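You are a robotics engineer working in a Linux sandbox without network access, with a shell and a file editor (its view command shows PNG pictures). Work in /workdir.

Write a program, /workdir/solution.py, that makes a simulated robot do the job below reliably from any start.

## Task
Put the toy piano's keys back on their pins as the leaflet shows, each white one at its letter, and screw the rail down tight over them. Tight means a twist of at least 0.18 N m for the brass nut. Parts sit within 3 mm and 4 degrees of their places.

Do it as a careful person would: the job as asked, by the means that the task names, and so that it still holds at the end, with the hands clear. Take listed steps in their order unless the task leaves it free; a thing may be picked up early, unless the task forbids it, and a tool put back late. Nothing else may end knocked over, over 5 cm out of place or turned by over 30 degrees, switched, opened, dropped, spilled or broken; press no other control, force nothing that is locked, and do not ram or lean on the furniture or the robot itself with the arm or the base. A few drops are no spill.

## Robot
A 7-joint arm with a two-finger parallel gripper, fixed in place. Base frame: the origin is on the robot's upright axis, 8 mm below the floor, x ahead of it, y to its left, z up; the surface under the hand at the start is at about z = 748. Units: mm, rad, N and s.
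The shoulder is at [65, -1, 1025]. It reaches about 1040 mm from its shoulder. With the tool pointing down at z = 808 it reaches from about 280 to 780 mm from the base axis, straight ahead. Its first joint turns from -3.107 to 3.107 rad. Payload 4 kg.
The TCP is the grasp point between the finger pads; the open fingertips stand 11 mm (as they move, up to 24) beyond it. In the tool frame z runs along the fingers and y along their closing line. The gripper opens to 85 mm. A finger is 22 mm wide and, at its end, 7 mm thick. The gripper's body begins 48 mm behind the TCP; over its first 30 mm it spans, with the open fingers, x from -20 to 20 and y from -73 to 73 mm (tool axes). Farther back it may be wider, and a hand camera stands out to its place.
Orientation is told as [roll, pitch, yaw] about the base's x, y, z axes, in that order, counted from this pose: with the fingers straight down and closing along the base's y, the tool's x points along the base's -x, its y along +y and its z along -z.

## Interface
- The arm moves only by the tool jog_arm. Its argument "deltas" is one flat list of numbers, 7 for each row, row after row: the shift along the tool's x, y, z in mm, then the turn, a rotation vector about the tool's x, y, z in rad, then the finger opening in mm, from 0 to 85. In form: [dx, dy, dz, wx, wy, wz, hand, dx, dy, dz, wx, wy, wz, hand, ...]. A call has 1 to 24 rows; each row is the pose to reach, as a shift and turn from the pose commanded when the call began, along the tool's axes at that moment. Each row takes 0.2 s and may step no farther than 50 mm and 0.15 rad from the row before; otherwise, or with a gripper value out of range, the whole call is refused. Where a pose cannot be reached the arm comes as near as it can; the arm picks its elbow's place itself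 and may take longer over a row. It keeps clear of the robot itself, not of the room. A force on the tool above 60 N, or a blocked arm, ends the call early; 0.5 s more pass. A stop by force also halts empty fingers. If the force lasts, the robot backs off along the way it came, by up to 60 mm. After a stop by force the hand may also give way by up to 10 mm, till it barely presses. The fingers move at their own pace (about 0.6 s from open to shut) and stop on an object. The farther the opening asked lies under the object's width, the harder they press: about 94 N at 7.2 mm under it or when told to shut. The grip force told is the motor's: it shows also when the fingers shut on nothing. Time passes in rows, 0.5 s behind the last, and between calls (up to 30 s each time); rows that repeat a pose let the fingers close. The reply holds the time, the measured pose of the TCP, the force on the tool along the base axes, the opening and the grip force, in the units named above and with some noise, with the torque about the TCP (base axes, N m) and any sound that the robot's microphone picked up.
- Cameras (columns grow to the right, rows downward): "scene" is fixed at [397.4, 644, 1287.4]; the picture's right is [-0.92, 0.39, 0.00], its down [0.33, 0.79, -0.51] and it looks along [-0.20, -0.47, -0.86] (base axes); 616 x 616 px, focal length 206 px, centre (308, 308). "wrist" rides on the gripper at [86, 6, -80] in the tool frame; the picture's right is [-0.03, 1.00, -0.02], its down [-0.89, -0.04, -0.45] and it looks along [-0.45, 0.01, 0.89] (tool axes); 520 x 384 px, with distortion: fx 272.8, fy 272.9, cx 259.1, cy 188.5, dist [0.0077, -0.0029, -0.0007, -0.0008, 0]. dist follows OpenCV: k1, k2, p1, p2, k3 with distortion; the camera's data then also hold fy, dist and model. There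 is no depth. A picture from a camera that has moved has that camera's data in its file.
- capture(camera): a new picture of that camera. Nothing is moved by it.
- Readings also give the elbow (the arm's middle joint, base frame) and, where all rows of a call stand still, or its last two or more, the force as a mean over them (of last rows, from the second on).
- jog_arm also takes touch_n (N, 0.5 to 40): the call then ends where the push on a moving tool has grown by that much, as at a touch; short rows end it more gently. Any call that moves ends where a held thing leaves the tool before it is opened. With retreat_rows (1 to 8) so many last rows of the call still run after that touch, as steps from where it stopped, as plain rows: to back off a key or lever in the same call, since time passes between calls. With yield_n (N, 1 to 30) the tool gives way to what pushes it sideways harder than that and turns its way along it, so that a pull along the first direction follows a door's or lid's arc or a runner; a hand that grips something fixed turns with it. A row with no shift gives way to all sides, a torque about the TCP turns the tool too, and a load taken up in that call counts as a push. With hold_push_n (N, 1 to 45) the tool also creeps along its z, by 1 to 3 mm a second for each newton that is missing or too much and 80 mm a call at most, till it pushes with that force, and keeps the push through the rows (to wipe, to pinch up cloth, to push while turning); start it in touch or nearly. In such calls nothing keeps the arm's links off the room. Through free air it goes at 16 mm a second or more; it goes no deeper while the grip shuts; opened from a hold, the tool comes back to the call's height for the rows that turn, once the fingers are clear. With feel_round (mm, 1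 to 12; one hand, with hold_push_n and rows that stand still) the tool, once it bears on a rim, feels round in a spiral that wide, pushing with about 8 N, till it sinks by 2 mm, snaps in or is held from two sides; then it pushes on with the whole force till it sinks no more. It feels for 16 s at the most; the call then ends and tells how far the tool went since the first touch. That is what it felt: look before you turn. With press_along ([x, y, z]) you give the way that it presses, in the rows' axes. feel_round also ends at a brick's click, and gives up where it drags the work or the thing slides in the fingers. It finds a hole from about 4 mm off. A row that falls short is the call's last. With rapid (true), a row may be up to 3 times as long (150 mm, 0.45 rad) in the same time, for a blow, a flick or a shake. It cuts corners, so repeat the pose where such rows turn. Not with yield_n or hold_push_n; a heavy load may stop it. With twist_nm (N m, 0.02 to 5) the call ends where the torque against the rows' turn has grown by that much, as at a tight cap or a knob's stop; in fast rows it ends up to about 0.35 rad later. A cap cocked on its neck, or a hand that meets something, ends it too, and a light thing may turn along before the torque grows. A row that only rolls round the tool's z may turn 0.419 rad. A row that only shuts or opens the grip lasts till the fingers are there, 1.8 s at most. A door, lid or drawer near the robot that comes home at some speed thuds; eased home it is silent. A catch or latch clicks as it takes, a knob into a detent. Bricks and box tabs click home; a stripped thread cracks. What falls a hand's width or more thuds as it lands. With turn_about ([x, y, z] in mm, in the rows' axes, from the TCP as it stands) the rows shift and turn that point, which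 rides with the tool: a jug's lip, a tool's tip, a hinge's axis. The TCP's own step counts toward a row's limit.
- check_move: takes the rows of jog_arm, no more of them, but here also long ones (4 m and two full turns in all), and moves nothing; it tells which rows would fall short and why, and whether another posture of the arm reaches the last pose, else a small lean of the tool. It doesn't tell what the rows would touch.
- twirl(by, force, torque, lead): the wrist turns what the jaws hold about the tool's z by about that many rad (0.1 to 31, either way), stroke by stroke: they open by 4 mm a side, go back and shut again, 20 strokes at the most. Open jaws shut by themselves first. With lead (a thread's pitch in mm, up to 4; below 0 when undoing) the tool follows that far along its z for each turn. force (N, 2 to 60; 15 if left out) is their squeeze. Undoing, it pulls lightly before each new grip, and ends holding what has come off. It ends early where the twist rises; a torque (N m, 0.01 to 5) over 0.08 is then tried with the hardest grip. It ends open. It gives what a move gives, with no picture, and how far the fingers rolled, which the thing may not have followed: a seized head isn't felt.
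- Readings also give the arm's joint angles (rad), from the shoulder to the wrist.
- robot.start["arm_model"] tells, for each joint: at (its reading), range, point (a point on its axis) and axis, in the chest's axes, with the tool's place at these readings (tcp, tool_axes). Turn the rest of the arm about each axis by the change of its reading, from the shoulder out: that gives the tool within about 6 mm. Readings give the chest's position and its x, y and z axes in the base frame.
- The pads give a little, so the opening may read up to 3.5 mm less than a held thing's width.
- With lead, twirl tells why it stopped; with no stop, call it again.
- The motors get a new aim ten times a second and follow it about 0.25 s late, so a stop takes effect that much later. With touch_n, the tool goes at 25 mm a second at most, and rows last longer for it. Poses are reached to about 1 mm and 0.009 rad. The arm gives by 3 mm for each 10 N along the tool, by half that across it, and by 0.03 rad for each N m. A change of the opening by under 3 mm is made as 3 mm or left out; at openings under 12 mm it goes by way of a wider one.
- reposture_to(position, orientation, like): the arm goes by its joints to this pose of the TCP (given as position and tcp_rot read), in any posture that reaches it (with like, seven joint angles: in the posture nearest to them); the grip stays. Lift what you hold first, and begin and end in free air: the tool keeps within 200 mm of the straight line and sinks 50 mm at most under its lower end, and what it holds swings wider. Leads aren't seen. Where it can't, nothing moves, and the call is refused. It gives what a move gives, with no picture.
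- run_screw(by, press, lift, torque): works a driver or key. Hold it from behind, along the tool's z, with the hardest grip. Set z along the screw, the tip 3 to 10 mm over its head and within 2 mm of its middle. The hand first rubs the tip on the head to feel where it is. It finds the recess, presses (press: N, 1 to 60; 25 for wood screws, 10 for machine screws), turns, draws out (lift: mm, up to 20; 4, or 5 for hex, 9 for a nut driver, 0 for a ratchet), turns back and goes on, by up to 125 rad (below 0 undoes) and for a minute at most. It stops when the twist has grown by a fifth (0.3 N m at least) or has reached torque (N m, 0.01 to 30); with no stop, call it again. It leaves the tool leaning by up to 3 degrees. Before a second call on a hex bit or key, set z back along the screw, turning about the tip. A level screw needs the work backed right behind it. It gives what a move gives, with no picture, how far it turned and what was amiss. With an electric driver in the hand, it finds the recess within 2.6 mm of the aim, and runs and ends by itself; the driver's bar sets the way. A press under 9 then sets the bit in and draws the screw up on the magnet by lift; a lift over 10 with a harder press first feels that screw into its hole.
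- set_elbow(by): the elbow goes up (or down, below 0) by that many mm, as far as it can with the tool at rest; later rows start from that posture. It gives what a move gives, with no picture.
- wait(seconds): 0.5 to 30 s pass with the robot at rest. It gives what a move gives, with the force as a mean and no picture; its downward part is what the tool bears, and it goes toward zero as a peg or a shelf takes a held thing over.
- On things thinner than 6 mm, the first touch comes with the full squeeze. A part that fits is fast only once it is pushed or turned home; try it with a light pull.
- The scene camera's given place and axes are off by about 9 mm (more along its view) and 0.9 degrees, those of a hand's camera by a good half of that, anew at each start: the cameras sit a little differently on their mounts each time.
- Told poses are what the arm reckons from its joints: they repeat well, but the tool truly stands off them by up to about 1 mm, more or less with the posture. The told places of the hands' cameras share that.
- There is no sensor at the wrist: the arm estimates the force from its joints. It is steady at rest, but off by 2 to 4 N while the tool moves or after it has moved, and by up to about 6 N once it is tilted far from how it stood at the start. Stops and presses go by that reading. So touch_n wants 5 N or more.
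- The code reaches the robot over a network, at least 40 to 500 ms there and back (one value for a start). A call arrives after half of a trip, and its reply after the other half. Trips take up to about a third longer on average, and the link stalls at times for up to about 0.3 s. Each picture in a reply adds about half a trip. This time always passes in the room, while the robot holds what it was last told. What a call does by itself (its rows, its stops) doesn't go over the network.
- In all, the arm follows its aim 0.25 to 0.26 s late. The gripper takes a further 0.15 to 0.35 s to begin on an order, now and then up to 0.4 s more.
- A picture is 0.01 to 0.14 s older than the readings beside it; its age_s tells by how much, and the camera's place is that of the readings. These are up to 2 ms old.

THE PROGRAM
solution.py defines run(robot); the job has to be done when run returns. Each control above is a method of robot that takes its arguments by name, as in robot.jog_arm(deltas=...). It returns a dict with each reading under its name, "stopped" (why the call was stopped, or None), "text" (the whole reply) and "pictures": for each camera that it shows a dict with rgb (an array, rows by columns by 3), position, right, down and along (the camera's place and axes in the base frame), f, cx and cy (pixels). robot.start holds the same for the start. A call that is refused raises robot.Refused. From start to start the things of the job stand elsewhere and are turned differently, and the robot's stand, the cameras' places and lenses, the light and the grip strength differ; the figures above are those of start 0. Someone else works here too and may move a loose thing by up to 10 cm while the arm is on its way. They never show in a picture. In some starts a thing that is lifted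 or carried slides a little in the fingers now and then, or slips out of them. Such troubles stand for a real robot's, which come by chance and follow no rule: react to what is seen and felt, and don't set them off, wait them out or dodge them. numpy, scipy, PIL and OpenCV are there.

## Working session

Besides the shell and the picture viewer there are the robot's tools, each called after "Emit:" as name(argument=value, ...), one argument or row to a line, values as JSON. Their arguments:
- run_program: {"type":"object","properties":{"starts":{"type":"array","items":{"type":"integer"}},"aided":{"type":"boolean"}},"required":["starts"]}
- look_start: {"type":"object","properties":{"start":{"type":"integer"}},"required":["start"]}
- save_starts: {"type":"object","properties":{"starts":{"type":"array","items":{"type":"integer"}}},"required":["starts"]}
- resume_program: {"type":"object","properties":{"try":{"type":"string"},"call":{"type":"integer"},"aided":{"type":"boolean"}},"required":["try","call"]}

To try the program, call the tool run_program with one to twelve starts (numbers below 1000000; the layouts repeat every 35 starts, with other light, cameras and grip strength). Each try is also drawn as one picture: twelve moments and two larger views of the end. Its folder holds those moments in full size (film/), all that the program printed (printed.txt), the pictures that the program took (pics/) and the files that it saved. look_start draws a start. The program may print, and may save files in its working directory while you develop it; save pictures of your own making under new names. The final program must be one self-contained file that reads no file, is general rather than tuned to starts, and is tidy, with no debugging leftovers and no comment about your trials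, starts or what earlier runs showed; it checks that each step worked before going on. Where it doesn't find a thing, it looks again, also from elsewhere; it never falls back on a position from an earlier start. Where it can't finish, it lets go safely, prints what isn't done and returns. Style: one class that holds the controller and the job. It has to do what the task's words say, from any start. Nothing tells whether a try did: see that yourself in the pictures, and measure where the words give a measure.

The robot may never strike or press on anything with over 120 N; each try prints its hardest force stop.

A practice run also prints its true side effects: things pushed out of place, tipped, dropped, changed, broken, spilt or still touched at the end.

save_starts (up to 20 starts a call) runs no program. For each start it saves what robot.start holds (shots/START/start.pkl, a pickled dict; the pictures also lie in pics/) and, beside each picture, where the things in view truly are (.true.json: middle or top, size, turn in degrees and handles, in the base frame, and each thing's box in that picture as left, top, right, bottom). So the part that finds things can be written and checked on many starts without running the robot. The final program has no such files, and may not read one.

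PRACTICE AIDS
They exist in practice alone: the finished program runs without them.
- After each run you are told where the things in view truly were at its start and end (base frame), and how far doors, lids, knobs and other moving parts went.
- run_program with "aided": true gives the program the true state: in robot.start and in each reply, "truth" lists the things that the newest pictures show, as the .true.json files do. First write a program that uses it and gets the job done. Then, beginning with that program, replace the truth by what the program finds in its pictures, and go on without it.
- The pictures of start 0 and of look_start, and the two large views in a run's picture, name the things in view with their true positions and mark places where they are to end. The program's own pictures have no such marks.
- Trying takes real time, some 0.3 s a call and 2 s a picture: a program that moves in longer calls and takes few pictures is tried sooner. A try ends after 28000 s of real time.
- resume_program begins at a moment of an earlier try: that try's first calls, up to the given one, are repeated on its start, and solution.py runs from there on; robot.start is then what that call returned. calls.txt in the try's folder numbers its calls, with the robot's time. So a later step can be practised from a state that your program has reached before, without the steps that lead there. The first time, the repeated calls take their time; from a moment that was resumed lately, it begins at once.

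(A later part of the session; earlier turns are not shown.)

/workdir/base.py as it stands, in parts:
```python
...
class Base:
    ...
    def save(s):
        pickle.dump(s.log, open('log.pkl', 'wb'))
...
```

Emit:
run_program(
  starts=[131,133,134,135,136,138],
)

```text
start 131: the program ran to its end; ended at 981 s after 389 calls; force stops 0; side effects: none; picture: runs/027_start131/film.png
truly, at the start (base frame, mm): white piano key middle [270.0, 580.0, 763.0], turned -39.0 degrees; black piano key middle [123.0, 461.0, 769.0], turned -74.0 degrees; white piano key middle [176.0, 662.0, 763.0], turned 134.0 degrees; black piano key middle [107.0, 521.0, 769.0], turned 121.0 degrees; white piano key middle [115.0, 704.0, 763.0], turned -17.0 degrees; white piano key middle [556.0, 256.0, 763.0], turned 127.0 degrees; black piano key middle [61.0, 571.0, 769.0], turned -156.0 degrees; white piano key middle [536.0, 316.0, 763.0], turned -29.0 degrees; black piano key middle [362.0, 221.0, 769.0], turned -41.0 degrees; white piano key middle [731.0, 265.0, 754.0], turned -50.0 degrees; black piano key middle [421.0, 206.0, 769.0], turned 138.0 degrees; white piano key middle [477.0, 368.0, 763.0], turned -42.0 degrees; white piano key middle [211.0, 624.0, 763.0], turned 131.0 degrees; stop rail middle [230.0, 337.0, 763.0], turned -35.0 degrees; brass nut middle [502.0, 112.0, 762.0], turned -46.0 degrees; brass nut middle [427.0, 80.0, 762.0], turned 126.0 degrees
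truly, at the end (base frame, mm): white piano key middle [273.0, 482.0, 781.0], turned -45.0 degrees; black piano key middle [296.0, 492.0, 787.0], turned -46.0 degrees; white piano key middle [290.0, 465.0, 781.0], turned -45.0 degrees; black piano key middle [382.0, 404.0, 787.0], turned -45.0 degrees; white piano key middle [306.0, 449.0, 781.0], turned -45.0 degrees; white piano key middle [323.0, 433.0, 781.0], turned -45.0 degrees; black piano key middle [316.0, 472.0, 787.0], turned -45.0 degrees; white piano key middle [340.0, 416.0, 781.0], turned -45.0 degrees; black piano key middle [345.0, 443.0, 787.0], turned -46.0 degrees; white piano key middle [356.0, 400.0, 781.0], turned -45.0 degrees; black piano key middle [364.0, 424.0, 787.0], turned -46.0 degrees; white piano key middle [372.0, 383.0, 781.0], turned -45.0 degrees; white piano key middle [389.0, 366.0, 781.0], turned -46.0 degrees; stop rail middle [374.0, 468.0, 800.0], turned -45.0 degrees; brass nut middle [300.0, 543.0, 816.0], turned -170.0 degrees; brass nut middle [450.0, 392.0, 816.0], turned -6.0 degrees

start 133: the program ran to its end; ended at 1175 s after 447 calls; force stops 0; side effects: none; picture: runs/027_start133/film.png
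truly, at the start (base frame, mm): white piano key middle [652.0, 261.0, 753.0], turned -50.0 degrees; black piano key middle [302.0, 438.0, 759.0], turned 102.0 degrees; white piano key middle [624.0, 309.0, 753.0], turned -47.0 degrees; black piano key middle [261.0, 483.0, 759.0], turned -92.0 degrees; white piano key middle [763.0, 126.0, 750.0], turned -7.0 degrees; white piano key middle [687.0, 202.0, 753.0], turned 114.0 degrees; black piano key middle [243.0, 545.0, 759.0], turned -128.0 degrees; white piano key middle [339.0, 677.0, 753.0], turned 115.0 degrees; black piano key middle [508.0, 185.0, 759.0], turned -22.0 degrees; white piano key middle [444.0, 550.0, 753.0], turned -58.0 degrees; black piano key middle [566.0, 140.0, 759.0], turned -22.0 degrees; white piano key middle [401.0, 596.0, 753.0], turned -38.0 degrees; white piano key middle [356.0, 609.0, 753.0], turned 145.0 degrees; stop rail middle [358.0, 282.0, 753.0], turned 123.0 degrees; brass nut middle [653.0, 115.0, 752.0], turned -126.0 degrees; brass nut middle [585.0, 59.0, 752.0], turned -22.0 degrees
truly, at the end (base frame, mm): white piano key middle [432.0, 449.0, 771.0], turned -50.0 degrees; black piano key middle [534.0, 364.0, 777.0], turned -50.0 degrees; white piano key middle [447.0, 432.0, 771.0], turned -50.0 degrees; black piano key middle [455.0, 456.0, 777.0], turned -49.0 degrees; white piano key middle [462.0, 414.0, 771.0], turned -50.0 degrees; white piano key middle [477.0, 396.0, 771.0], turned -50.0 degrees; black piano key middle [473.0, 435.0, 777.0], turned -49.0 degrees; white piano key middle [492.0, 379.0, 771.0], turned -49.0 degrees; black piano key middle [499.0, 404.0, 777.0], turned -50.0 degrees; white piano key middle [507.0, 361.0, 771.0],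 turned -50.0 degrees; black piano key middle [516.0, 384.0, 777.0], turned -50.0 degrees; white piano key middle [522.0, 344.0, 771.0], turned -50.0 degrees; white piano key middle [537.0, 326.0, 771.0], turned -50.0 degrees; stop rail middle [531.0, 428.0, 790.0], turned 130.0 degrees; brass nut middle [599.0, 347.0, 806.0], turned 142.0 degrees; brass nut middle [462.0, 507.0, 806.0], turned -101.0 degrees

start 134: the program ran to its end; ended at 993 s after 400 calls; force stops 0; side effects: none; picture: runs/027_start134/film.png
truly, at the start (base frame, mm): white piano key middle [614.0, 242.0, 765.0], turned -29.0 degrees; black piano key middle [234.0, 510.0, 770.0], turned -17.0 degrees; white piano key middle [543.0, 350.0, 765.0], turned 121.0 degrees; black piano key middle [198.0, 546.0, 770.0], turned 160.0 degrees; white piano key middle [210.0, 733.0, 765.0], turned -30.0 degrees; white piano key middle [602.0, 311.0, 765.0], turned -52.0 degrees; black piano key middle [151.0, 616.0, 770.0], turned -30.0 degrees; white piano key middle [297.0, 641.0, 765.0], turned 131.0 degrees; black piano key middle [432.0, 229.0, 770.0], turned -49.0 degrees; white piano key middle [725.0, 216.0, 756.0], turned 131.0 degrees; black piano key middle [480.0, 192.0, 770.0], turned -67.0 degrees; white piano key middle [332.0, 576.0, 765.0], turned 126.0 degrees; white piano key middle [254.0, 665.0, 765.0], turned 130.0 degrees; stop rail middle [284.0, 336.0, 765.0], turned -62.0 degrees; brass nut middle [537.0, 105.0, 763.0], turned -71.0 degrees; brass nut middle [377.0, 195.0, 763.0], turned -149.0 degrees
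truly, at the end (base frame, mm): white piano key middle [351.0, 497.0, 782.0], turned -49.0 degrees; black piano key middle [374.0, 504.0, 787.0], turned -50.0 degrees; white piano key middle [366.0, 480.0, 782.0], turned -49.0 degrees; black piano key middle [392.0, 484.0, 787.0], turned -49.0 degrees; white piano key middle [381.0, 463.0, 782.0], turned -50.0 degrees; white piano key middle [396.0, 445.0, 782.0], turned -50.0 degrees; black piano key middle [451.0, 414.0, 787.0], turned -49.0 degrees; white piano key middle [410.0, 428.0, 782.0], turned -50.0 degrees; black piano key middle [417.0, 454.0, 787.0], turned -50.0 degrees; white piano key middle [425.0, 411.0, 782.0], turned -50.0 degrees; black piano key middle [434.0, 434.0, 787.0], turned -49.0 degrees; white piano key middle [440.0, 394.0, 782.0], turned -49.0 degrees; white piano key middle [455.0, 376.0, 782.0], turned -49.0 degrees; stop rail middle [447.0, 476.0, 800.0], turned -49.0 degrees; brass nut middle [381.0, 554.0, 816.0], turned 99.0 degrees; brass nut middle [516.0, 397.0, 816.0], turned 9.0 degrees

start 135: the program ran to its end; ended at 1135 s after 449 calls; force stops 0; side effects: none; picture: runs/027_start135/film.png
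truly, at the start (base frame, mm): white piano key middle [555.0, 376.0, 765.0], turned -50.0 degrees; black piano key middle [194.0, 535.0, 770.0], turned 156.0 degrees; white piano key middle [602.0, 276.0, 765.0], turned -49.0 degrees; black piano key middle [161.0, 552.0, 770.0], turned -23.0 degrees; white piano key middle [356.0, 622.0, 765.0], turned 138.0 degrees; white piano key middle [320.0, 660.0, 765.0], turned -51.0 degrees; black piano key middle [136.0, 611.0, 770.0], turned 150.0 degrees; white piano key middle [212.0, 745.0, 765.0], turned 130.0 degrees; black piano key middle [429.0, 289.0, 770.0], turned 116.0 degrees; white piano key middle [710.0, 227.0, 756.0], turned -59.0 degrees; black piano key middle [465.0, 211.0, 770.0], turned 89.0 degrees; white piano key middle [276.0, 696.0, 765.0], turned -52.0 degrees; white piano key middle [567.0, 328.0, 765.0], turned 138.0 degrees; stop rail middle [276.0, 353.0, 765.0], turned 135.0 degrees; brass nut middle [496.0, 107.0, 764.0], turned 70.0 degrees; brass nut middle [602.0, 159.0, 755.0], turned 148.0 degrees
truly, at the end (base frame, mm): white piano key middle [353.0, 525.0, 782.0], turned -50.0 degrees; black piano key middle [449.0, 442.0, 787.0], turned -50.0 degrees; white piano key middle [367.0, 508.0, 782.0], turned -50.0 degrees; black piano key middle [375.0, 531.0, 787.0], turned -50.0 degrees; white piano key middle [381.0, 491.0, 782.0], turned -50.0 degrees; white piano key middle [395.0, 474.0, 782.0], turned -50.0 degrees; black piano key middle [392.0, 511.0, 787.0], turned -50.0 degrees; white piano key middle [409.0, 457.0, 782.0], turned -50.0 degrees; black piano key middle [416.0, 481.0, 787.0], turned -50.0 degrees; white piano key middle [423.0, 440.0, 782.0], turned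 -51.0 degrees; black piano key middle [433.0, 462.0, 787.0], turned -51.0 degrees; white piano key middle [437.0, 423.0, 782.0], turned -51.0 degrees; white piano key middle [451.0, 407.0, 782.0], turned -51.0 degrees; stop rail middle [447.0, 503.0, 800.0], turned 130.0 degrees; brass nut middle [383.0, 580.0, 815.0], turned -112.0 degrees; brass nut middle [511.0, 425.0, 815.0], turned -10.0 degrees
key G: the fingers didn't get round it
key G: it has shifted under the fingers
treble nut: it slipped out of the fingers

start 136: the program ran to its end; ended at 1058 s after 475 calls; force stops 0; side effects: none; picture: runs/027_start136/film.png
truly, at the start (base frame, mm): white piano key middle [721.0, 111.0, 766.0], turned -64.0 degrees; black piano key middle [267.0, 401.0, 772.0], turned -75.0 degrees; white piano key middle [369.0, 486.0, 766.0], turned -46.0 degrees; black piano key middle [217.0, 432.0, 772.0], turned 129.0 degrees; white piano key middle [270.0, 622.0, 766.0], turned -47.0 degrees; white piano key middle [588.0, 240.0, 766.0], turned 137.0 degrees; black piano key middle [152.0, 470.0, 772.0], turned 98.0 degrees; white piano key middle [331.0, 510.0, 766.0], turned -40.0 degrees; black piano key middle [448.0, 131.0, 772.0], turned -66.0 degrees; white piano key middle [640.0, 156.0, 766.0], turned 124.0 degrees; black piano key middle [507.0, 57.0, 772.0], turned -66.0 degrees; white piano key middle [319.0, 576.0, 766.0], turned -65.0 degrees; white piano key middle [614.0, 190.0, 766.0], turned -50.0 degrees; stop rail middle [318.0, 182.0, 766.0], turned 123.0 degrees; brass nut middle [811.0, 102.0, 756.0], turned 144.0 degrees; brass nut middle [578.0, 4.0, 765.0], turned -153.0 degrees
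truly, at the end (base frame, mm): white piano key middle [383.0, 385.0, 784.0], turned -51.0 degrees; black piano key middle [407.0, 392.0, 790.0], turned -51.0 degrees; white piano key middle [398.0, 367.0, 784.0], turned -51.0 degrees; black piano key middle [424.0, 370.0, 790.0], turned -51.0 degrees; white piano key middle [412.0, 349.0, 784.0], turned -51.0 degrees; white piano key middle [427.0, 331.0, 784.0], turned -51.0 degrees; black piano key middle [484.0, 297.0, 790.0], turned -51.0 degrees; white piano key middle [442.0, 313.0, 784.0], turned -51.0 degrees; black piano key middle [467.0, 318.0, 790.0], turned -52.0 degrees; white piano key middle [457.0, 295.0, 784.0], turned -51.0 degrees; black piano key middle [450.0, 339.0, 790.0], turned -52.0 degrees; white piano key middle [472.0, 277.0, 784.0], turned -51.0 degrees; white piano key middle [486.0, 258.0, 784.0], turned -51.0 degrees; stop rail middle [482.0, 360.0, 803.0], turned 129.0 degrees; brass nut middle [550.0, 278.0, 820.0], turned -5.0 degrees; brass nut middle [415.0, 443.0, 820.0], turned 73.0 degrees
key D#: it slipped out of the fingers
key A#: it has to be taken another way
key A#: it has to be taken another way
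treble nut: it has slid in the fingers

start 138: the program ran to its end; ended at 1111 s after 434 calls; force stops 0; side effects: none; picture: runs/027_start138/film.png
truly, at the start (base frame, mm): white piano key middle [623.0, 220.0, 761.0], turned 134.0 degrees; black piano key middle [241.0, 447.0, 766.0], turned 104.0 degrees; white piano key middle [566.0, 306.0, 761.0], turned 114.0 degrees; black piano key middle [193.0, 485.0, 766.0], turned 134.0 degrees; white piano key middle [193.0, 683.0, 759.0], turned 56.0 degrees; white piano key middle [362.0, 531.0, 761.0], turned -54.0 degrees; black piano key middle [133.0, 557.0, 766.0], turned -165.0 degrees; white piano key middle [297.0, 621.0, 761.0], turned -53.0 degrees; black piano key middle [442.0, 212.0, 766.0], turned -48.0 degrees; white piano key middle [714.0, 171.0, 761.0], turned -144.0 degrees; black piano key middle [467.0, 124.0, 766.0], turned 129.0 degrees; white piano key middle [316.0, 581.0, 761.0], turned -51.0 degrees; white piano key middle [586.0, 255.0, 761.0], turned 130.0 degrees; stop rail middle [295.0, 295.0, 761.0], turned 146.0 degrees; brass nut middle [653.0, 145.0, 759.0], turned 93.0 degrees; brass nut middle [365.0, 163.0, 759.0], turned 158.0 degrees
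truly, at the end (base frame, mm): white piano key middle [360.0, 447.0, 778.0], turned -52.0 degrees; black piano key middle [424.0, 401.0, 783.0], turned -52.0 degrees; white piano key middle [374.0, 429.0, 778.0], turned -52.0 degrees; black piano key middle [440.0, 381.0, 783.0], turned -53.0 degrees; white piano key middle [388.0, 412.0, 778.0], turned -52.0 degrees; white piano key middle [402.0, 394.0, 778.0], turned -52.0 degrees; black piano key middle [456.0, 361.0, 783.0], turned -52.0 degrees; white piano key middle [416.0, 377.0, 778.0], turned -52.0 degrees; black piano key middle [383.0, 453.0, 783.0], turned -53.0 degrees; white piano key middle [429.0, 359.0, 778.0], turned -52.0 degrees; black piano key middle [400.0, 432.0, 783.0], turned -52.0 degrees; white piano key middle [444.0, 342.0, 778.0], turned -52.0 degrees; white piano key middle [457.0, 324.0, 778.0], turned -52.0 degrees; stop rail middle [456.0, 422.0, 796.0], turned 128.0 degrees; brass nut middle [392.0, 501.0, 811.0], turned -3.0 degrees; brass nut middle [518.0, 342.0, 811.0], turned 56.0 degrees
```

```bash
cd /workdir && cmp solution.py tmp/final_v2.py && echo same && wc -l solution.py && ls runs 2>/dev/null | tail -5; ls
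```

```text
same
1658 solution.py
027_start133
027_start134
027_start135
027_start136
027_start138
__pycache__
base.py
build.sh
pics
runs
shots
solution.py
src
start0
tmp
```

Emit:
run_program(
  starts=[141,148,152,157,164,172],
)

```text
start 141: the program ran to its end; ended at 1062 s after 406 calls; force stops 0; side effects: none; picture: runs/028_start141/film.png
truly, at the start (base frame, mm): white piano key middle [670.0, 242.0, 762.0], turned 122.0 degrees; black piano key middle [190.0, 407.0, 767.0], turned 10.0 degrees; white piano key middle [558.0, 272.0, 762.0], turned -51.0 degrees; black piano key middle [117.0, 421.0, 767.0], turned 133.0 degrees; white piano key middle [599.0, 230.0, 762.0], turned 127.0 degrees; white piano key middle [186.0, 569.0, 762.0], turned 157.0 degrees; black piano key middle [60.0, 470.0, 767.0], turned -166.0 degrees; white piano key middle [234.0, 562.0, 762.0], turned 161.0 degrees; black piano key middle [420.0, 187.0, 767.0], turned -54.0 degrees; white piano key middle [527.0, 303.0, 762.0], turned -49.0 degrees; black piano key middle [465.0, 139.0, 767.0], turned 93.0 degrees; white piano key middle [131.0, 622.0, 762.0], turned 158.0 degrees; white piano key middle [266.0, 512.0, 762.0], turned -40.0 degrees; stop rail middle [260.0, 247.0, 762.0], turned 146.0 degrees; brass nut middle [735.0, 234.0, 751.0], turned 58.0 degrees; brass nut middle [666.0, 104.0, 751.0], turned -106.0 degrees
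truly, at the end (base frame, mm): white piano key middle [303.0, 421.0, 779.0], turned -43.0 degrees; black piano key middle [345.0, 413.0, 785.0], turned -42.0 degrees; white piano key middle [319.0, 407.0, 779.0], turned -43.0 degrees; black piano key middle [324.0, 432.0, 785.0], turned -43.0 degrees; white piano key middle [336.0, 390.0, 779.0], turned -43.0 degrees; white piano key middle [353.0, 375.0, 779.0], turned -43.0 degrees; black piano key middle [413.0, 350.0, 785.0], turned -43.0 degrees; white piano key middle [370.0, 359.0, 779.0], turned -43.0 degrees; black piano key middle [393.0, 368.0, 785.0], turned -43.0 degrees; white piano key middle [387.0, 344.0, 779.0], turned -43.0 degrees; black piano key middle [375.0, 386.0, 785.0], turned -44.0 degrees; white piano key middle [404.0, 328.0, 779.0], turned -43.0 degrees; white piano key middle [421.0, 313.0, 779.0], turned -43.0 degrees; stop rail middle [403.0, 412.0, 798.0], turned 137.0 degrees; brass nut middle [480.0, 340.0, 814.0], turned 41.0 degrees; brass nut middle [326.0, 483.0, 814.0], turned -142.0 degrees

start 148: the program ran to its end; ended at 1148 s after 449 calls; force stops 0; side effects: none; picture: runs/028_start148/film.png
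truly, at the start (base frame, mm): white piano key middle [474.0, 478.0, 766.0], turned 123.0 degrees; black piano key middle [116.0, 537.0, 771.0], turned -31.0 degrees; white piano key middle [522.0, 432.0, 766.0], turned 135.0 degrees; black piano key middle [78.0, 575.0, 771.0], turned 137.0 degrees; white piano key middle [554.0, 404.0, 766.0], turned 141.0 degrees; white piano key middle [205.0, 706.0, 766.0], turned -54.0 degrees; black piano key middle [9.0, 626.0, 771.0], turned 103.0 degrees; white piano key middle [124.0, 732.0, 766.0], turned 157.0 degrees; black piano key middle [362.0, 337.0, 771.0], turned 161.0 degrees; white piano key middle [592.0, 356.0, 766.0], turned -53.0 degrees; black piano key middle [436.0, 304.0, 771.0], turned 154.0 degrees; white piano key middle [88.0, 785.0, 766.0], turned 159.0 degrees; white piano key middle [218.0, 663.0, 766.0], turned 132.0 degrees; stop rail middle [231.0, 386.0, 766.0], turned 137.0 degrees; brass nut middle [389.0, 234.0, 764.0], turned -125.0 degrees; brass nut middle [638.0, 306.0, 755.0], turned -22.0 degrees
truly, at the end (base frame, mm): white piano key middle [246.0, 572.0, 783.0], turned -39.0 degrees; black piano key middle [267.0, 585.0, 788.0], turned -39.0 degrees; white piano key middle [264.0, 559.0, 783.0], turned -39.0 degrees; black piano key middle [339.0, 526.0, 788.0], turned -39.0 degrees; white piano key middle [281.0, 545.0, 783.0], turned -39.0 degrees; white piano key middle [299.0, 531.0, 783.0], turned -39.0 degrees; black piano key middle [359.0, 510.0, 788.0], turned -39.0 degrees; white piano key middle [317.0, 516.0, 783.0], turned -39.0 degrees; black piano key middle [288.0, 567.0, 788.0], turned -39.0 degrees; white piano key middle [334.0, 502.0, 783.0], turned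 -39.0 degrees; black piano key middle [319.0, 542.0, 788.0], turned -40.0 degrees; white piano key middle [352.0, 488.0, 783.0], turned -39.0 degrees; white piano key middle [370.0, 473.0, 783.0], turned -39.0 degrees; stop rail middle [345.0, 570.0, 801.0], turned 141.0 degrees; brass nut middle [425.0, 505.0, 817.0], turned 88.0 degrees; brass nut middle [265.0, 634.0, 817.0], turned -162.0 degrees
key high C: it slipped out of the fingers

start 152: the program ran to its end; ended at 928 s after 392 calls; force stops 0; side effects: none; picture: runs/028_start152/film.png
truly, at the start (base frame, mm): white piano key middle [543.0, 268.0, 755.0], turned -43.0 degrees; black piano key middle [159.0, 369.0, 761.0], turned -74.0 degrees; white piano key middle [158.0, 593.0, 755.0], turned -42.0 degrees; black piano key middle [135.0, 400.0, 761.0], turned -55.0 degrees; white piano key middle [271.0, 477.0, 755.0], turned 144.0 degrees; white piano key middle [247.0, 545.0, 755.0], turned 125.0 degrees; black piano key middle [78.0, 453.0, 761.0], turned -87.0 degrees; white piano key middle [606.0, 196.0, 755.0], turned 147.0 degrees; black piano key middle [415.0, 157.0, 761.0], turned 144.0 degrees; white piano key middle [681.0, 92.0, 746.0], turned -27.0 degrees; black piano key middle [468.0, 97.0, 761.0], turned 113.0 degrees; white piano key middle [186.0, 568.0, 755.0], turned 143.0 degrees; white piano key middle [574.0, 237.0, 755.0], turned -46.0 degrees; stop rail middle [261.0, 241.0, 755.0], turned 138.0 degrees; brass nut middle [600.0, 6.0, 745.0], turned 128.0 degrees; brass nut middle [517.0, 84.0, 754.0], turned 117.0 degrees
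truly, at the end (base frame, mm): white piano key middle [310.0, 396.0, 773.0], turned -43.0 degrees; black piano key middle [352.0, 387.0, 778.0], turned -43.0 degrees; white piano key middle [326.0, 380.0, 773.0], turned -43.0 degrees; black piano key middle [381.0, 360.0, 778.0], turned -43.0 degrees; white piano key middle [344.0, 365.0, 773.0], turned -43.0 degrees; white piano key middle [360.0, 349.0, 773.0], turned -43.0 degrees; black piano key middle [332.0, 406.0, 778.0], turned -44.0 degrees; white piano key middle [376.0, 335.0, 773.0], turned -43.0 degrees; black piano key middle [400.0, 342.0, 778.0], turned -44.0 degrees; white piano key middle [394.0, 319.0, 773.0], turned -43.0 degrees; black piano key middle [419.0, 325.0, 778.0], turned -43.0 degrees; white piano key middle [410.0, 303.0, 773.0], turned -42.0 degrees; white piano key middle [427.0, 288.0, 773.0], turned -43.0 degrees; stop rail middle [409.0, 386.0, 791.0], turned 137.0 degrees; brass nut middle [334.0, 456.0, 807.0], turned 79.0 degrees; brass nut middle [485.0, 316.0, 807.0], turned 39.0 degrees

start 157: the program ran to its end; ended at 902 s after 426 calls; force stops 0; side effects: none; picture: runs/028_start157/film.png
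truly, at the start (base frame, mm): white piano key middle [556.0, 193.0, 748.0], turned -81.0 degrees; black piano key middle [408.0, 154.0, 753.0], turned 100.0 degrees; white piano key middle [547.0, 261.0, 748.0], turned 97.0 degrees; black piano key middle [381.0, 188.0, 753.0], turned 121.0 degrees; white piano key middle [506.0, 346.0, 746.0], turned 38.0 degrees; white piano key middle [555.0, 133.0, 748.0], turned 90.0 degrees; black piano key middle [420.0, 273.0, 753.0], turned 60.0 degrees; white piano key middle [588.0, -238.0, 748.0], turned -92.0 degrees; black piano key middle [450.0, -180.0, 753.0], turned 96.0 degrees; white piano key middle [606.0, -279.0, 748.0], turned 82.0 degrees; black piano key middle [434.0, -250.0, 753.0], turned -60.0 degrees; white piano key middle [607.0, -177.0, 748.0], turned -90.0 degrees; white piano key middle [608.0, -346.0, 748.0], turned 87.0 degrees; stop rail middle [394.0, -35.0, 748.0], turned 90.0 degrees; brass nut middle [355.0, -172.0, 747.0], turned 22.0 degrees; brass nut middle [610.0, -393.0, 738.0], turned 176.0 degrees
truly, at the end (base frame, mm): white piano key middle [517.0, 54.0, 765.0], turned -86.0 degrees; black piano key middle [547.0, -46.0, 771.0], turned -86.0 degrees; white piano key middle [519.0, 31.0, 765.0], turned -86.0 degrees; black piano key middle [545.0, -20.0, 771.0], turned -86.0 degrees; white piano key middle [521.0, 9.0, 765.0], turned -86.0 degrees; white piano key middle [522.0, -13.0, 765.0], turned -86.0 degrees; black piano key middle [542.0, 20.0, 771.0], turned -86.0 degrees; white piano key middle [524.0, -36.0, 765.0], turned -86.0 degrees; black piano key middle [549.0, -72.0, 771.0], turned -86.0 degrees; white piano key middle [526.0, -59.0, 765.0], turned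 -86.0 degrees; black piano key middle [540.0, 47.0, 771.0], turned -87.0 degrees; white piano key middle [528.0, -82.0, 765.0], turned -85.0 degrees; white piano key middle [528.0, -105.0, 765.0], turned -86.0 degrees; stop rail middle [583.0, -21.0, 784.0], turned 94.0 degrees; brass nut middle [575.0, 83.0, 800.0], turned 37.0 degrees; brass nut middle [590.0, -124.0, 800.0], turned -132.0 degrees
key D: the fingers didn't close on it

start 164: the program ran to its end; ended at 1239 s after 527 calls; force stops 0; side effects: none; picture: runs/028_start164/film.png
truly, at the start (base frame, mm): white piano key middle [667.0, 361.0, 750.0], turned -55.0 degrees; black piano key middle [326.0, 485.0, 755.0], turned 146.0 degrees; white piano key middle [441.0, 644.0, 750.0], turned 125.0 degrees; black piano key middle [297.0, 558.0, 755.0], turned -55.0 degrees; white piano key middle [690.0, 310.0, 750.0], turned -37.0 degrees; white piano key middle [379.0, 720.0, 750.0], turned 118.0 degrees; black piano key middle [259.0, 581.0, 755.0], turned 138.0 degrees; white piano key middle [734.0, 264.0, 750.0], turned -42.0 degrees; black piano key middle [551.0, 253.0, 755.0], turned 120.0 degrees; white piano key middle [811.0, 268.0, 750.0], turned -26.0 degrees; black piano key middle [596.0, 177.0, 755.0], turned -41.0 degrees; white piano key middle [396.0, 665.0, 750.0], turned -53.0 degrees; white piano key middle [456.0, 586.0, 750.0], turned -53.0 degrees; stop rail middle [424.0, 344.0, 750.0], turned 124.0 degrees; brass nut middle [770.0, 115.0, 739.0], turned 57.0 degrees; brass nut middle [657.0, 120.0, 748.0], turned 94.0 degrees
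truly, at the end (base frame, mm): white piano key middle [476.0, 497.0, 767.0], turned -50.0 degrees; black piano key middle [574.0, 415.0, 772.0], turned -50.0 degrees; white piano key middle [491.0, 480.0, 767.0], turned -50.0 degrees; black piano key middle [498.0, 504.0, 772.0], turned -50.0 degrees; white piano key middle [505.0, 463.0, 767.0], turned -50.0 degrees; white piano key middle [520.0, 446.0, 767.0], turned -50.0 degrees; black piano key middle [557.0, 434.0, 772.0], turned -51.0 degrees; white piano key middle [534.0, 429.0, 767.0], turned -50.0 degrees; black piano key middle [516.0, 483.0, 772.0], turned -49.0 degrees; white piano key middle [549.0, 412.0, 767.0], turned -50.0 degrees; black piano key middle [541.0, 453.0, 772.0], turned -51.0 degrees; white piano key middle [563.0, 395.0, 767.0], turned -50.0 degrees; white piano key middle [577.0, 378.0, 767.0], turned -50.0 degrees; stop rail middle [571.0, 476.0, 784.0], turned 130.0 degrees; brass nut middle [506.0, 553.0, 800.0], turned 82.0 degrees; brass nut middle [637.0, 398.0, 800.0], turned 104.0 degrees
key C: it isn't down in its place
key C: it has to be taken another way
key C: it slipped out of the fingers
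key C: it has to be taken another way
key D: it slipped out of the fingers
key F: it has shifted under the fingers

start 172: the program ran to its end; ended at 1086 s after 515 calls; force stops 0; side effects: none; picture: runs/028_start172/film.png
truly, at the start (base frame, mm): white piano key middle [83.0, 743.0, 766.0], turned -4.0 degrees; black piano key middle [102.0, 531.0, 771.0], turned -42.0 degrees; white piano key middle [138.0, 680.0, 766.0], turned -14.0 degrees; black piano key middle [90.0, 558.0, 771.0], turned 137.0 degrees; white piano key middle [458.0, 444.0, 766.0], turned -30.0 degrees; white piano key middle [191.0, 666.0, 766.0], turned -31.0 degrees; black piano key middle [50.0, 598.0, 771.0], turned 171.0 degrees; white piano key middle [237.0, 646.0, 766.0], turned 136.0 degrees; black piano key middle [360.0, 295.0, 771.0], turned 130.0 degrees; white piano key middle [690.0, 364.0, 757.0], turned -109.0 degrees; black piano key middle [407.0, 292.0, 771.0], turned -59.0 degrees; white piano key middle [504.0, 389.0, 766.0], turned -33.0 degrees; white piano key middle [542.0, 363.0, 766.0], turned 139.0 degrees; stop rail middle [216.0, 369.0, 766.0], turned 150.0 degrees; brass nut middle [524.0, 246.0, 764.0], turned -30.0 degrees; brass nut middle [420.0, 169.0, 764.0], turned 27.0 degrees
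truly, at the end (base frame, mm): white piano key middle [250.0, 546.0, 783.0], turned -39.0 degrees; black piano key middle [360.0, 484.0, 788.0], turned -39.0 degrees; white piano key middle [267.0, 533.0, 783.0], turned -39.0 degrees; black piano key middle [341.0, 500.0, 788.0], turned -40.0 degrees; white piano key middle [284.0, 518.0, 783.0], turned -39.0 degrees; white piano key middle [301.0, 504.0, 783.0], turned -39.0 degrees; black piano key middle [270.0, 557.0, 788.0], turned -40.0 degrees; white piano key middle [318.0, 490.0, 783.0], turned -39.0 degrees; black piano key middle [291.0, 541.0, 788.0], turned -39.0 degrees; white piano key middle [336.0, 476.0, 783.0], turned -40.0 degrees; black piano key middle [321.0, 516.0, 788.0], turned -40.0 degrees; white piano key middle [353.0, 462.0, 783.0], turned -39.0 degrees; white piano key middle [370.0, 448.0, 783.0], turned -39.0 degrees; stop rail middle [346.0, 543.0, 801.0], turned 141.0 degrees; brass nut middle [268.0, 606.0, 816.0], turned 125.0 degrees; brass nut middle [425.0, 478.0, 816.0], turned -155.0 degrees
key A: it has to be taken another way
key B: the fingers didn't close on it
key D#: the fingers didn't get round it
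```

View /workdir/runs/028_start164/film.png

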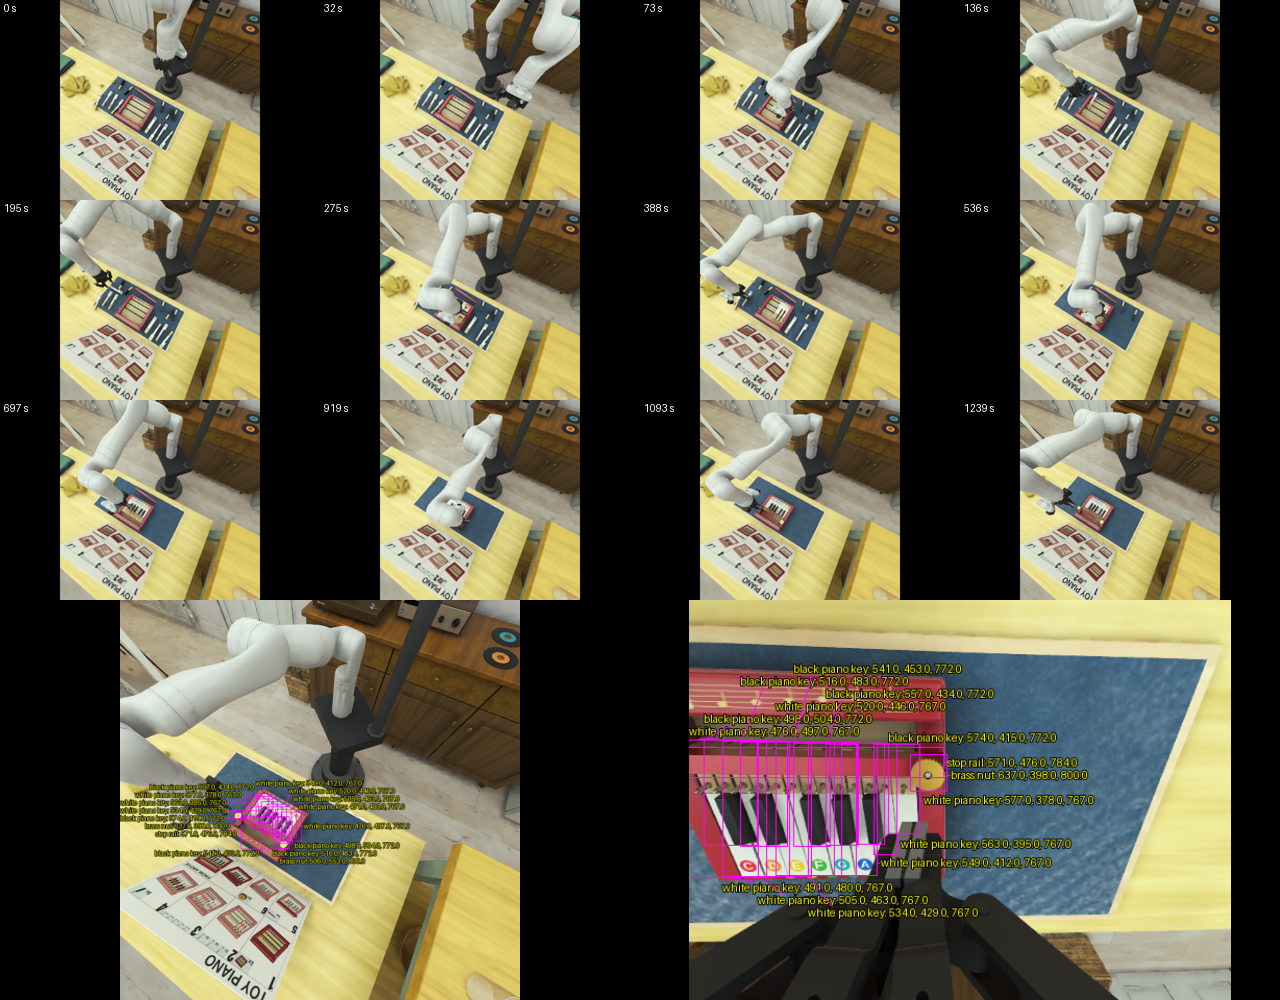

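```bash
cd /workdir && ls runs/028_start164 runs/028_start164/film && ls runs/028_start164/pics | tail -6 && tail -25 runs/028_start164/calls.txt | cut -c1-220; cat runs/028_start164/printed.txt; ls tmp/twist_probe*; cat tmp/twist_probe.py
```

```text
runs/028_start164:
calls.txt
film
film.png
pics
printed.txt
solution.py

runs/028_start164/film:
00_0s.png
01_32s.png
02_73s.png
03_136s.png
04_195s.png
05_275s.png
06_388s.png
07_536s.png
08_697s.png
09_919s.png
10_1093s.png
11_1239s.png
565_wrist.json
565_wrist.png
567_wrist.json
567_wrist.png
580_wrist.json
580_wrist.png
503 1018.0 s jog_arm
504 1019.2 s jog_arm
505 1019.4 s capture
506 1020.8 s jog_arm
507 1021.0 s capture
508 1022.5 s jog_arm
509 1024.1 s jog_arm
510 1025.7 s jog_arm
511 1025.9 s capture
512 1027.2 s jog_arm
513 1027.5 s capture
514 1029.0 s jog_arm
515 1030.6 s jog_arm
516 1093.2 s twirl
517 1165.9 s twirl
518 1215.3 s twirl
519 1227.1 s twirl
520 1228.7 s jog_arm
521 1230.1 s jog_arm
522 1231.4 s jog_arm
523 1231.7 s capture
524 1233.5 s jog_arm
525 1236.1 s jog_arm
526 1237.2 s jog_arm
527 1239.1 s jog_arm
key C: it isn't down in its place
key C: it has to be taken another way
key C: it slipped out of the fingers
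key C: it has to be taken another way
key D: it slipped out of the fingers
key F: it has shifted under the fingers
tmp/twist_probe.py
tmp/twist_probe2.py
import numpy as np
def run(robot):
    p0 = np.array(robot.start['position'])
    def yaws():
        T = robot.capture(camera='wrist')['truth']
        nut = min((t for t in T if t['name'] == 'brass nut'), key=lambda t: np.linalg.norm(t['centre'] - p0))
        rail = [t for t in T if t['name'] == 'stop rail'][0]
        return np.array([nut['yaw'] - rail['yaw'], rail['yaw']])
    def tq():
        return np.mean([robot.wait(seconds=0.5)['wrist_torque'][2] for _ in range(3)])
    y0 = yaws()
    for d in (0.02, 0.02, 0.03, 0.04, 0.05, 0.07, 0.1, 0.1, 0.15):
        robot.jog_arm(deltas=[0, 0, 0, 0, 0, 0, 0] * 3)
        r = robot.jog_arm(deltas=[0, 0, 0, 0, 0, d / 2, 0] + [0, 0, 0, 0, 0, d, 0] * 3)
        a = tq()
        robot.jog_arm(deltas=[0, 0, 0, 0, 0, 0, 36] * 3)
        b = tq()
        print(d, 'twist %.2f' % (a - b), 'nut, piano turned', ((yaws() - y0 + 180) % 360 - 180).round(1), r['stopped'], r.get('sound', ''))
```

```bash
cd /workdir && cat tmp/twist_probe2.py; python3 - <<'E'
import glob
from PIL import Image, ImageDraw
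ds=sorted(glob.glob('runs/027_start*')+glob.glob('runs/028_start*'))
W=Image.new('RGB',(520*3,384*4))
for i,d in enumerate(ds):
    p=sorted(glob.glob(d+'/pics/*_wrist.png'))[-1]
    im=Image.open(p).convert('RGB'); ImageDraw.Draw(im).text((5,5),d[5:],fill=(255,0,255))
    W.paste(im,(520*(i%3),384*(i//3)))
W.save('tmp/ends12.png')
E
grep -n "def " solution.py | sed -n 1,200p | tail -45
```

```text
import numpy as np
def run(robot):
    p0 = np.array(robot.start['position'])
    def yaws():
        T = robot.capture(camera='wrist')['truth']
        nut = min((t for t in T if t['name'] == 'brass nut'), key=lambda t: np.linalg.norm(t['centre'] - p0))
        rail = [t for t in T if t['name'] == 'stop rail'][0]
        return np.array([nut['yaw'] - rail['yaw'], rail['yaw']])
    y0 = yaws()
    rel = lambda: ((yaws() - y0 + 180) % 360 - 180).round(1)
    def step(d, o=0):
        r0 = robot.jog_arm(deltas=[0, 0, 0, 0, 0, 0, o] * 3)
        r = robot.jog_arm(deltas=[0, 0, 0, 0, 0, d, o])
        w = [robot.wait(seconds=s)['wrist_torque'][2] for s in (0.5, 0.5, 1, 2)]
        r1 = robot.jog_arm(deltas=[0, 0, 0, 0, 0, 0, 36] * 3)
        print(d, o, r0['wrist_torque'][2], '|', r['wrist_torque'][2], w, '|', r1['wrist_torque'][2], robot.wait(seconds=.5)['wrist_torque'][2], 'q7', r0['joint angles'][6], r['joint angles'][6], r1['joint angles'][6], rel())
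    step(0.02, 36); step(0.02, 36); step(0.02)
    r = robot.twirl(by=-2.0, torque=1.0, lead=-1.0); print('undo', r['stopped'], r['fingers rolled'], rel())
    robot.jog_arm(deltas=[0, 0, 0, 0, 0, 0, 36] * 3)
    for t in (0.05, 0.1, 0.15, 0.2, 0.25, 0.3, 0.3, 0.4, 0.5, 0.6, 0.8, 1.0):
        r = robot.twirl(by=3.0 if t < 0.2 else 0.6, torque=t, lead=1.0)
        print(t, (r['stopped'] or '')[:90], r['fingers rolled'], rel(), r.get('sound', ''))
1106:    def snap(self):
1113:    def look(self, target, distance, yaw, slant=0.0):
1121:    def look_from(self, pose, opening=None):
1127:    def find_case(self):
1143:    def measure_case(self, overview, guess):
1163:    def track_case(self, view, blinds):
1178:    def survey(self):
1185:    def observe(self, view):
1206:    def is_vacant(self, point, parts):
1212:    def settled(self, part, blinds=()):
1231:    def known(self, kind):
1234:    def forget(self, part):
1237:    def follow_hints(self, kind):
1247:    def find(self, kind):
1258:    def search(self, kind, count, spots, side, least):
1260:        def done():
1277:    def guesses(self, view, kind, spot, radius):
1286:    def is_possible(self, part, others, slack):
1292:    def examine(self, guess, least):
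1294:        def best_of(guesses):
1314:    def best_grip(self, part):
1340:    def first_to_take(self, part):
1347:    def facing(self, part):
1353:    def close_in(self, part):
1355:        def just_seen():
1376:    def pick(self, part):
1409:    def ease_up(self, height, calm):
1423:    def measure_hold(self, shifts, pitches):
1435:    def check_hold(self):
1450:    def part_with(self):
1455:    def release(self, play=6):
1461:    def best_lean(self):
1477:    def free_spot(self, lean):
1507:    def lay_aside(self):
1519:    def tool_for(self, seat):
1528:    def release_height(self, seat):
1538:    def line_up(self, seat):
1557:    def lower(self, seat):
1578:    def insert(self, seat):
1596:    def seen_in(self, seat, view):
1605:    def feels_home(self, seat):
1620:    def twirl(self, by, torque):
1629:    def run_down(self, seat, back_off):
1647:    def tighten(self, seat):
1657:def run(robot):
```

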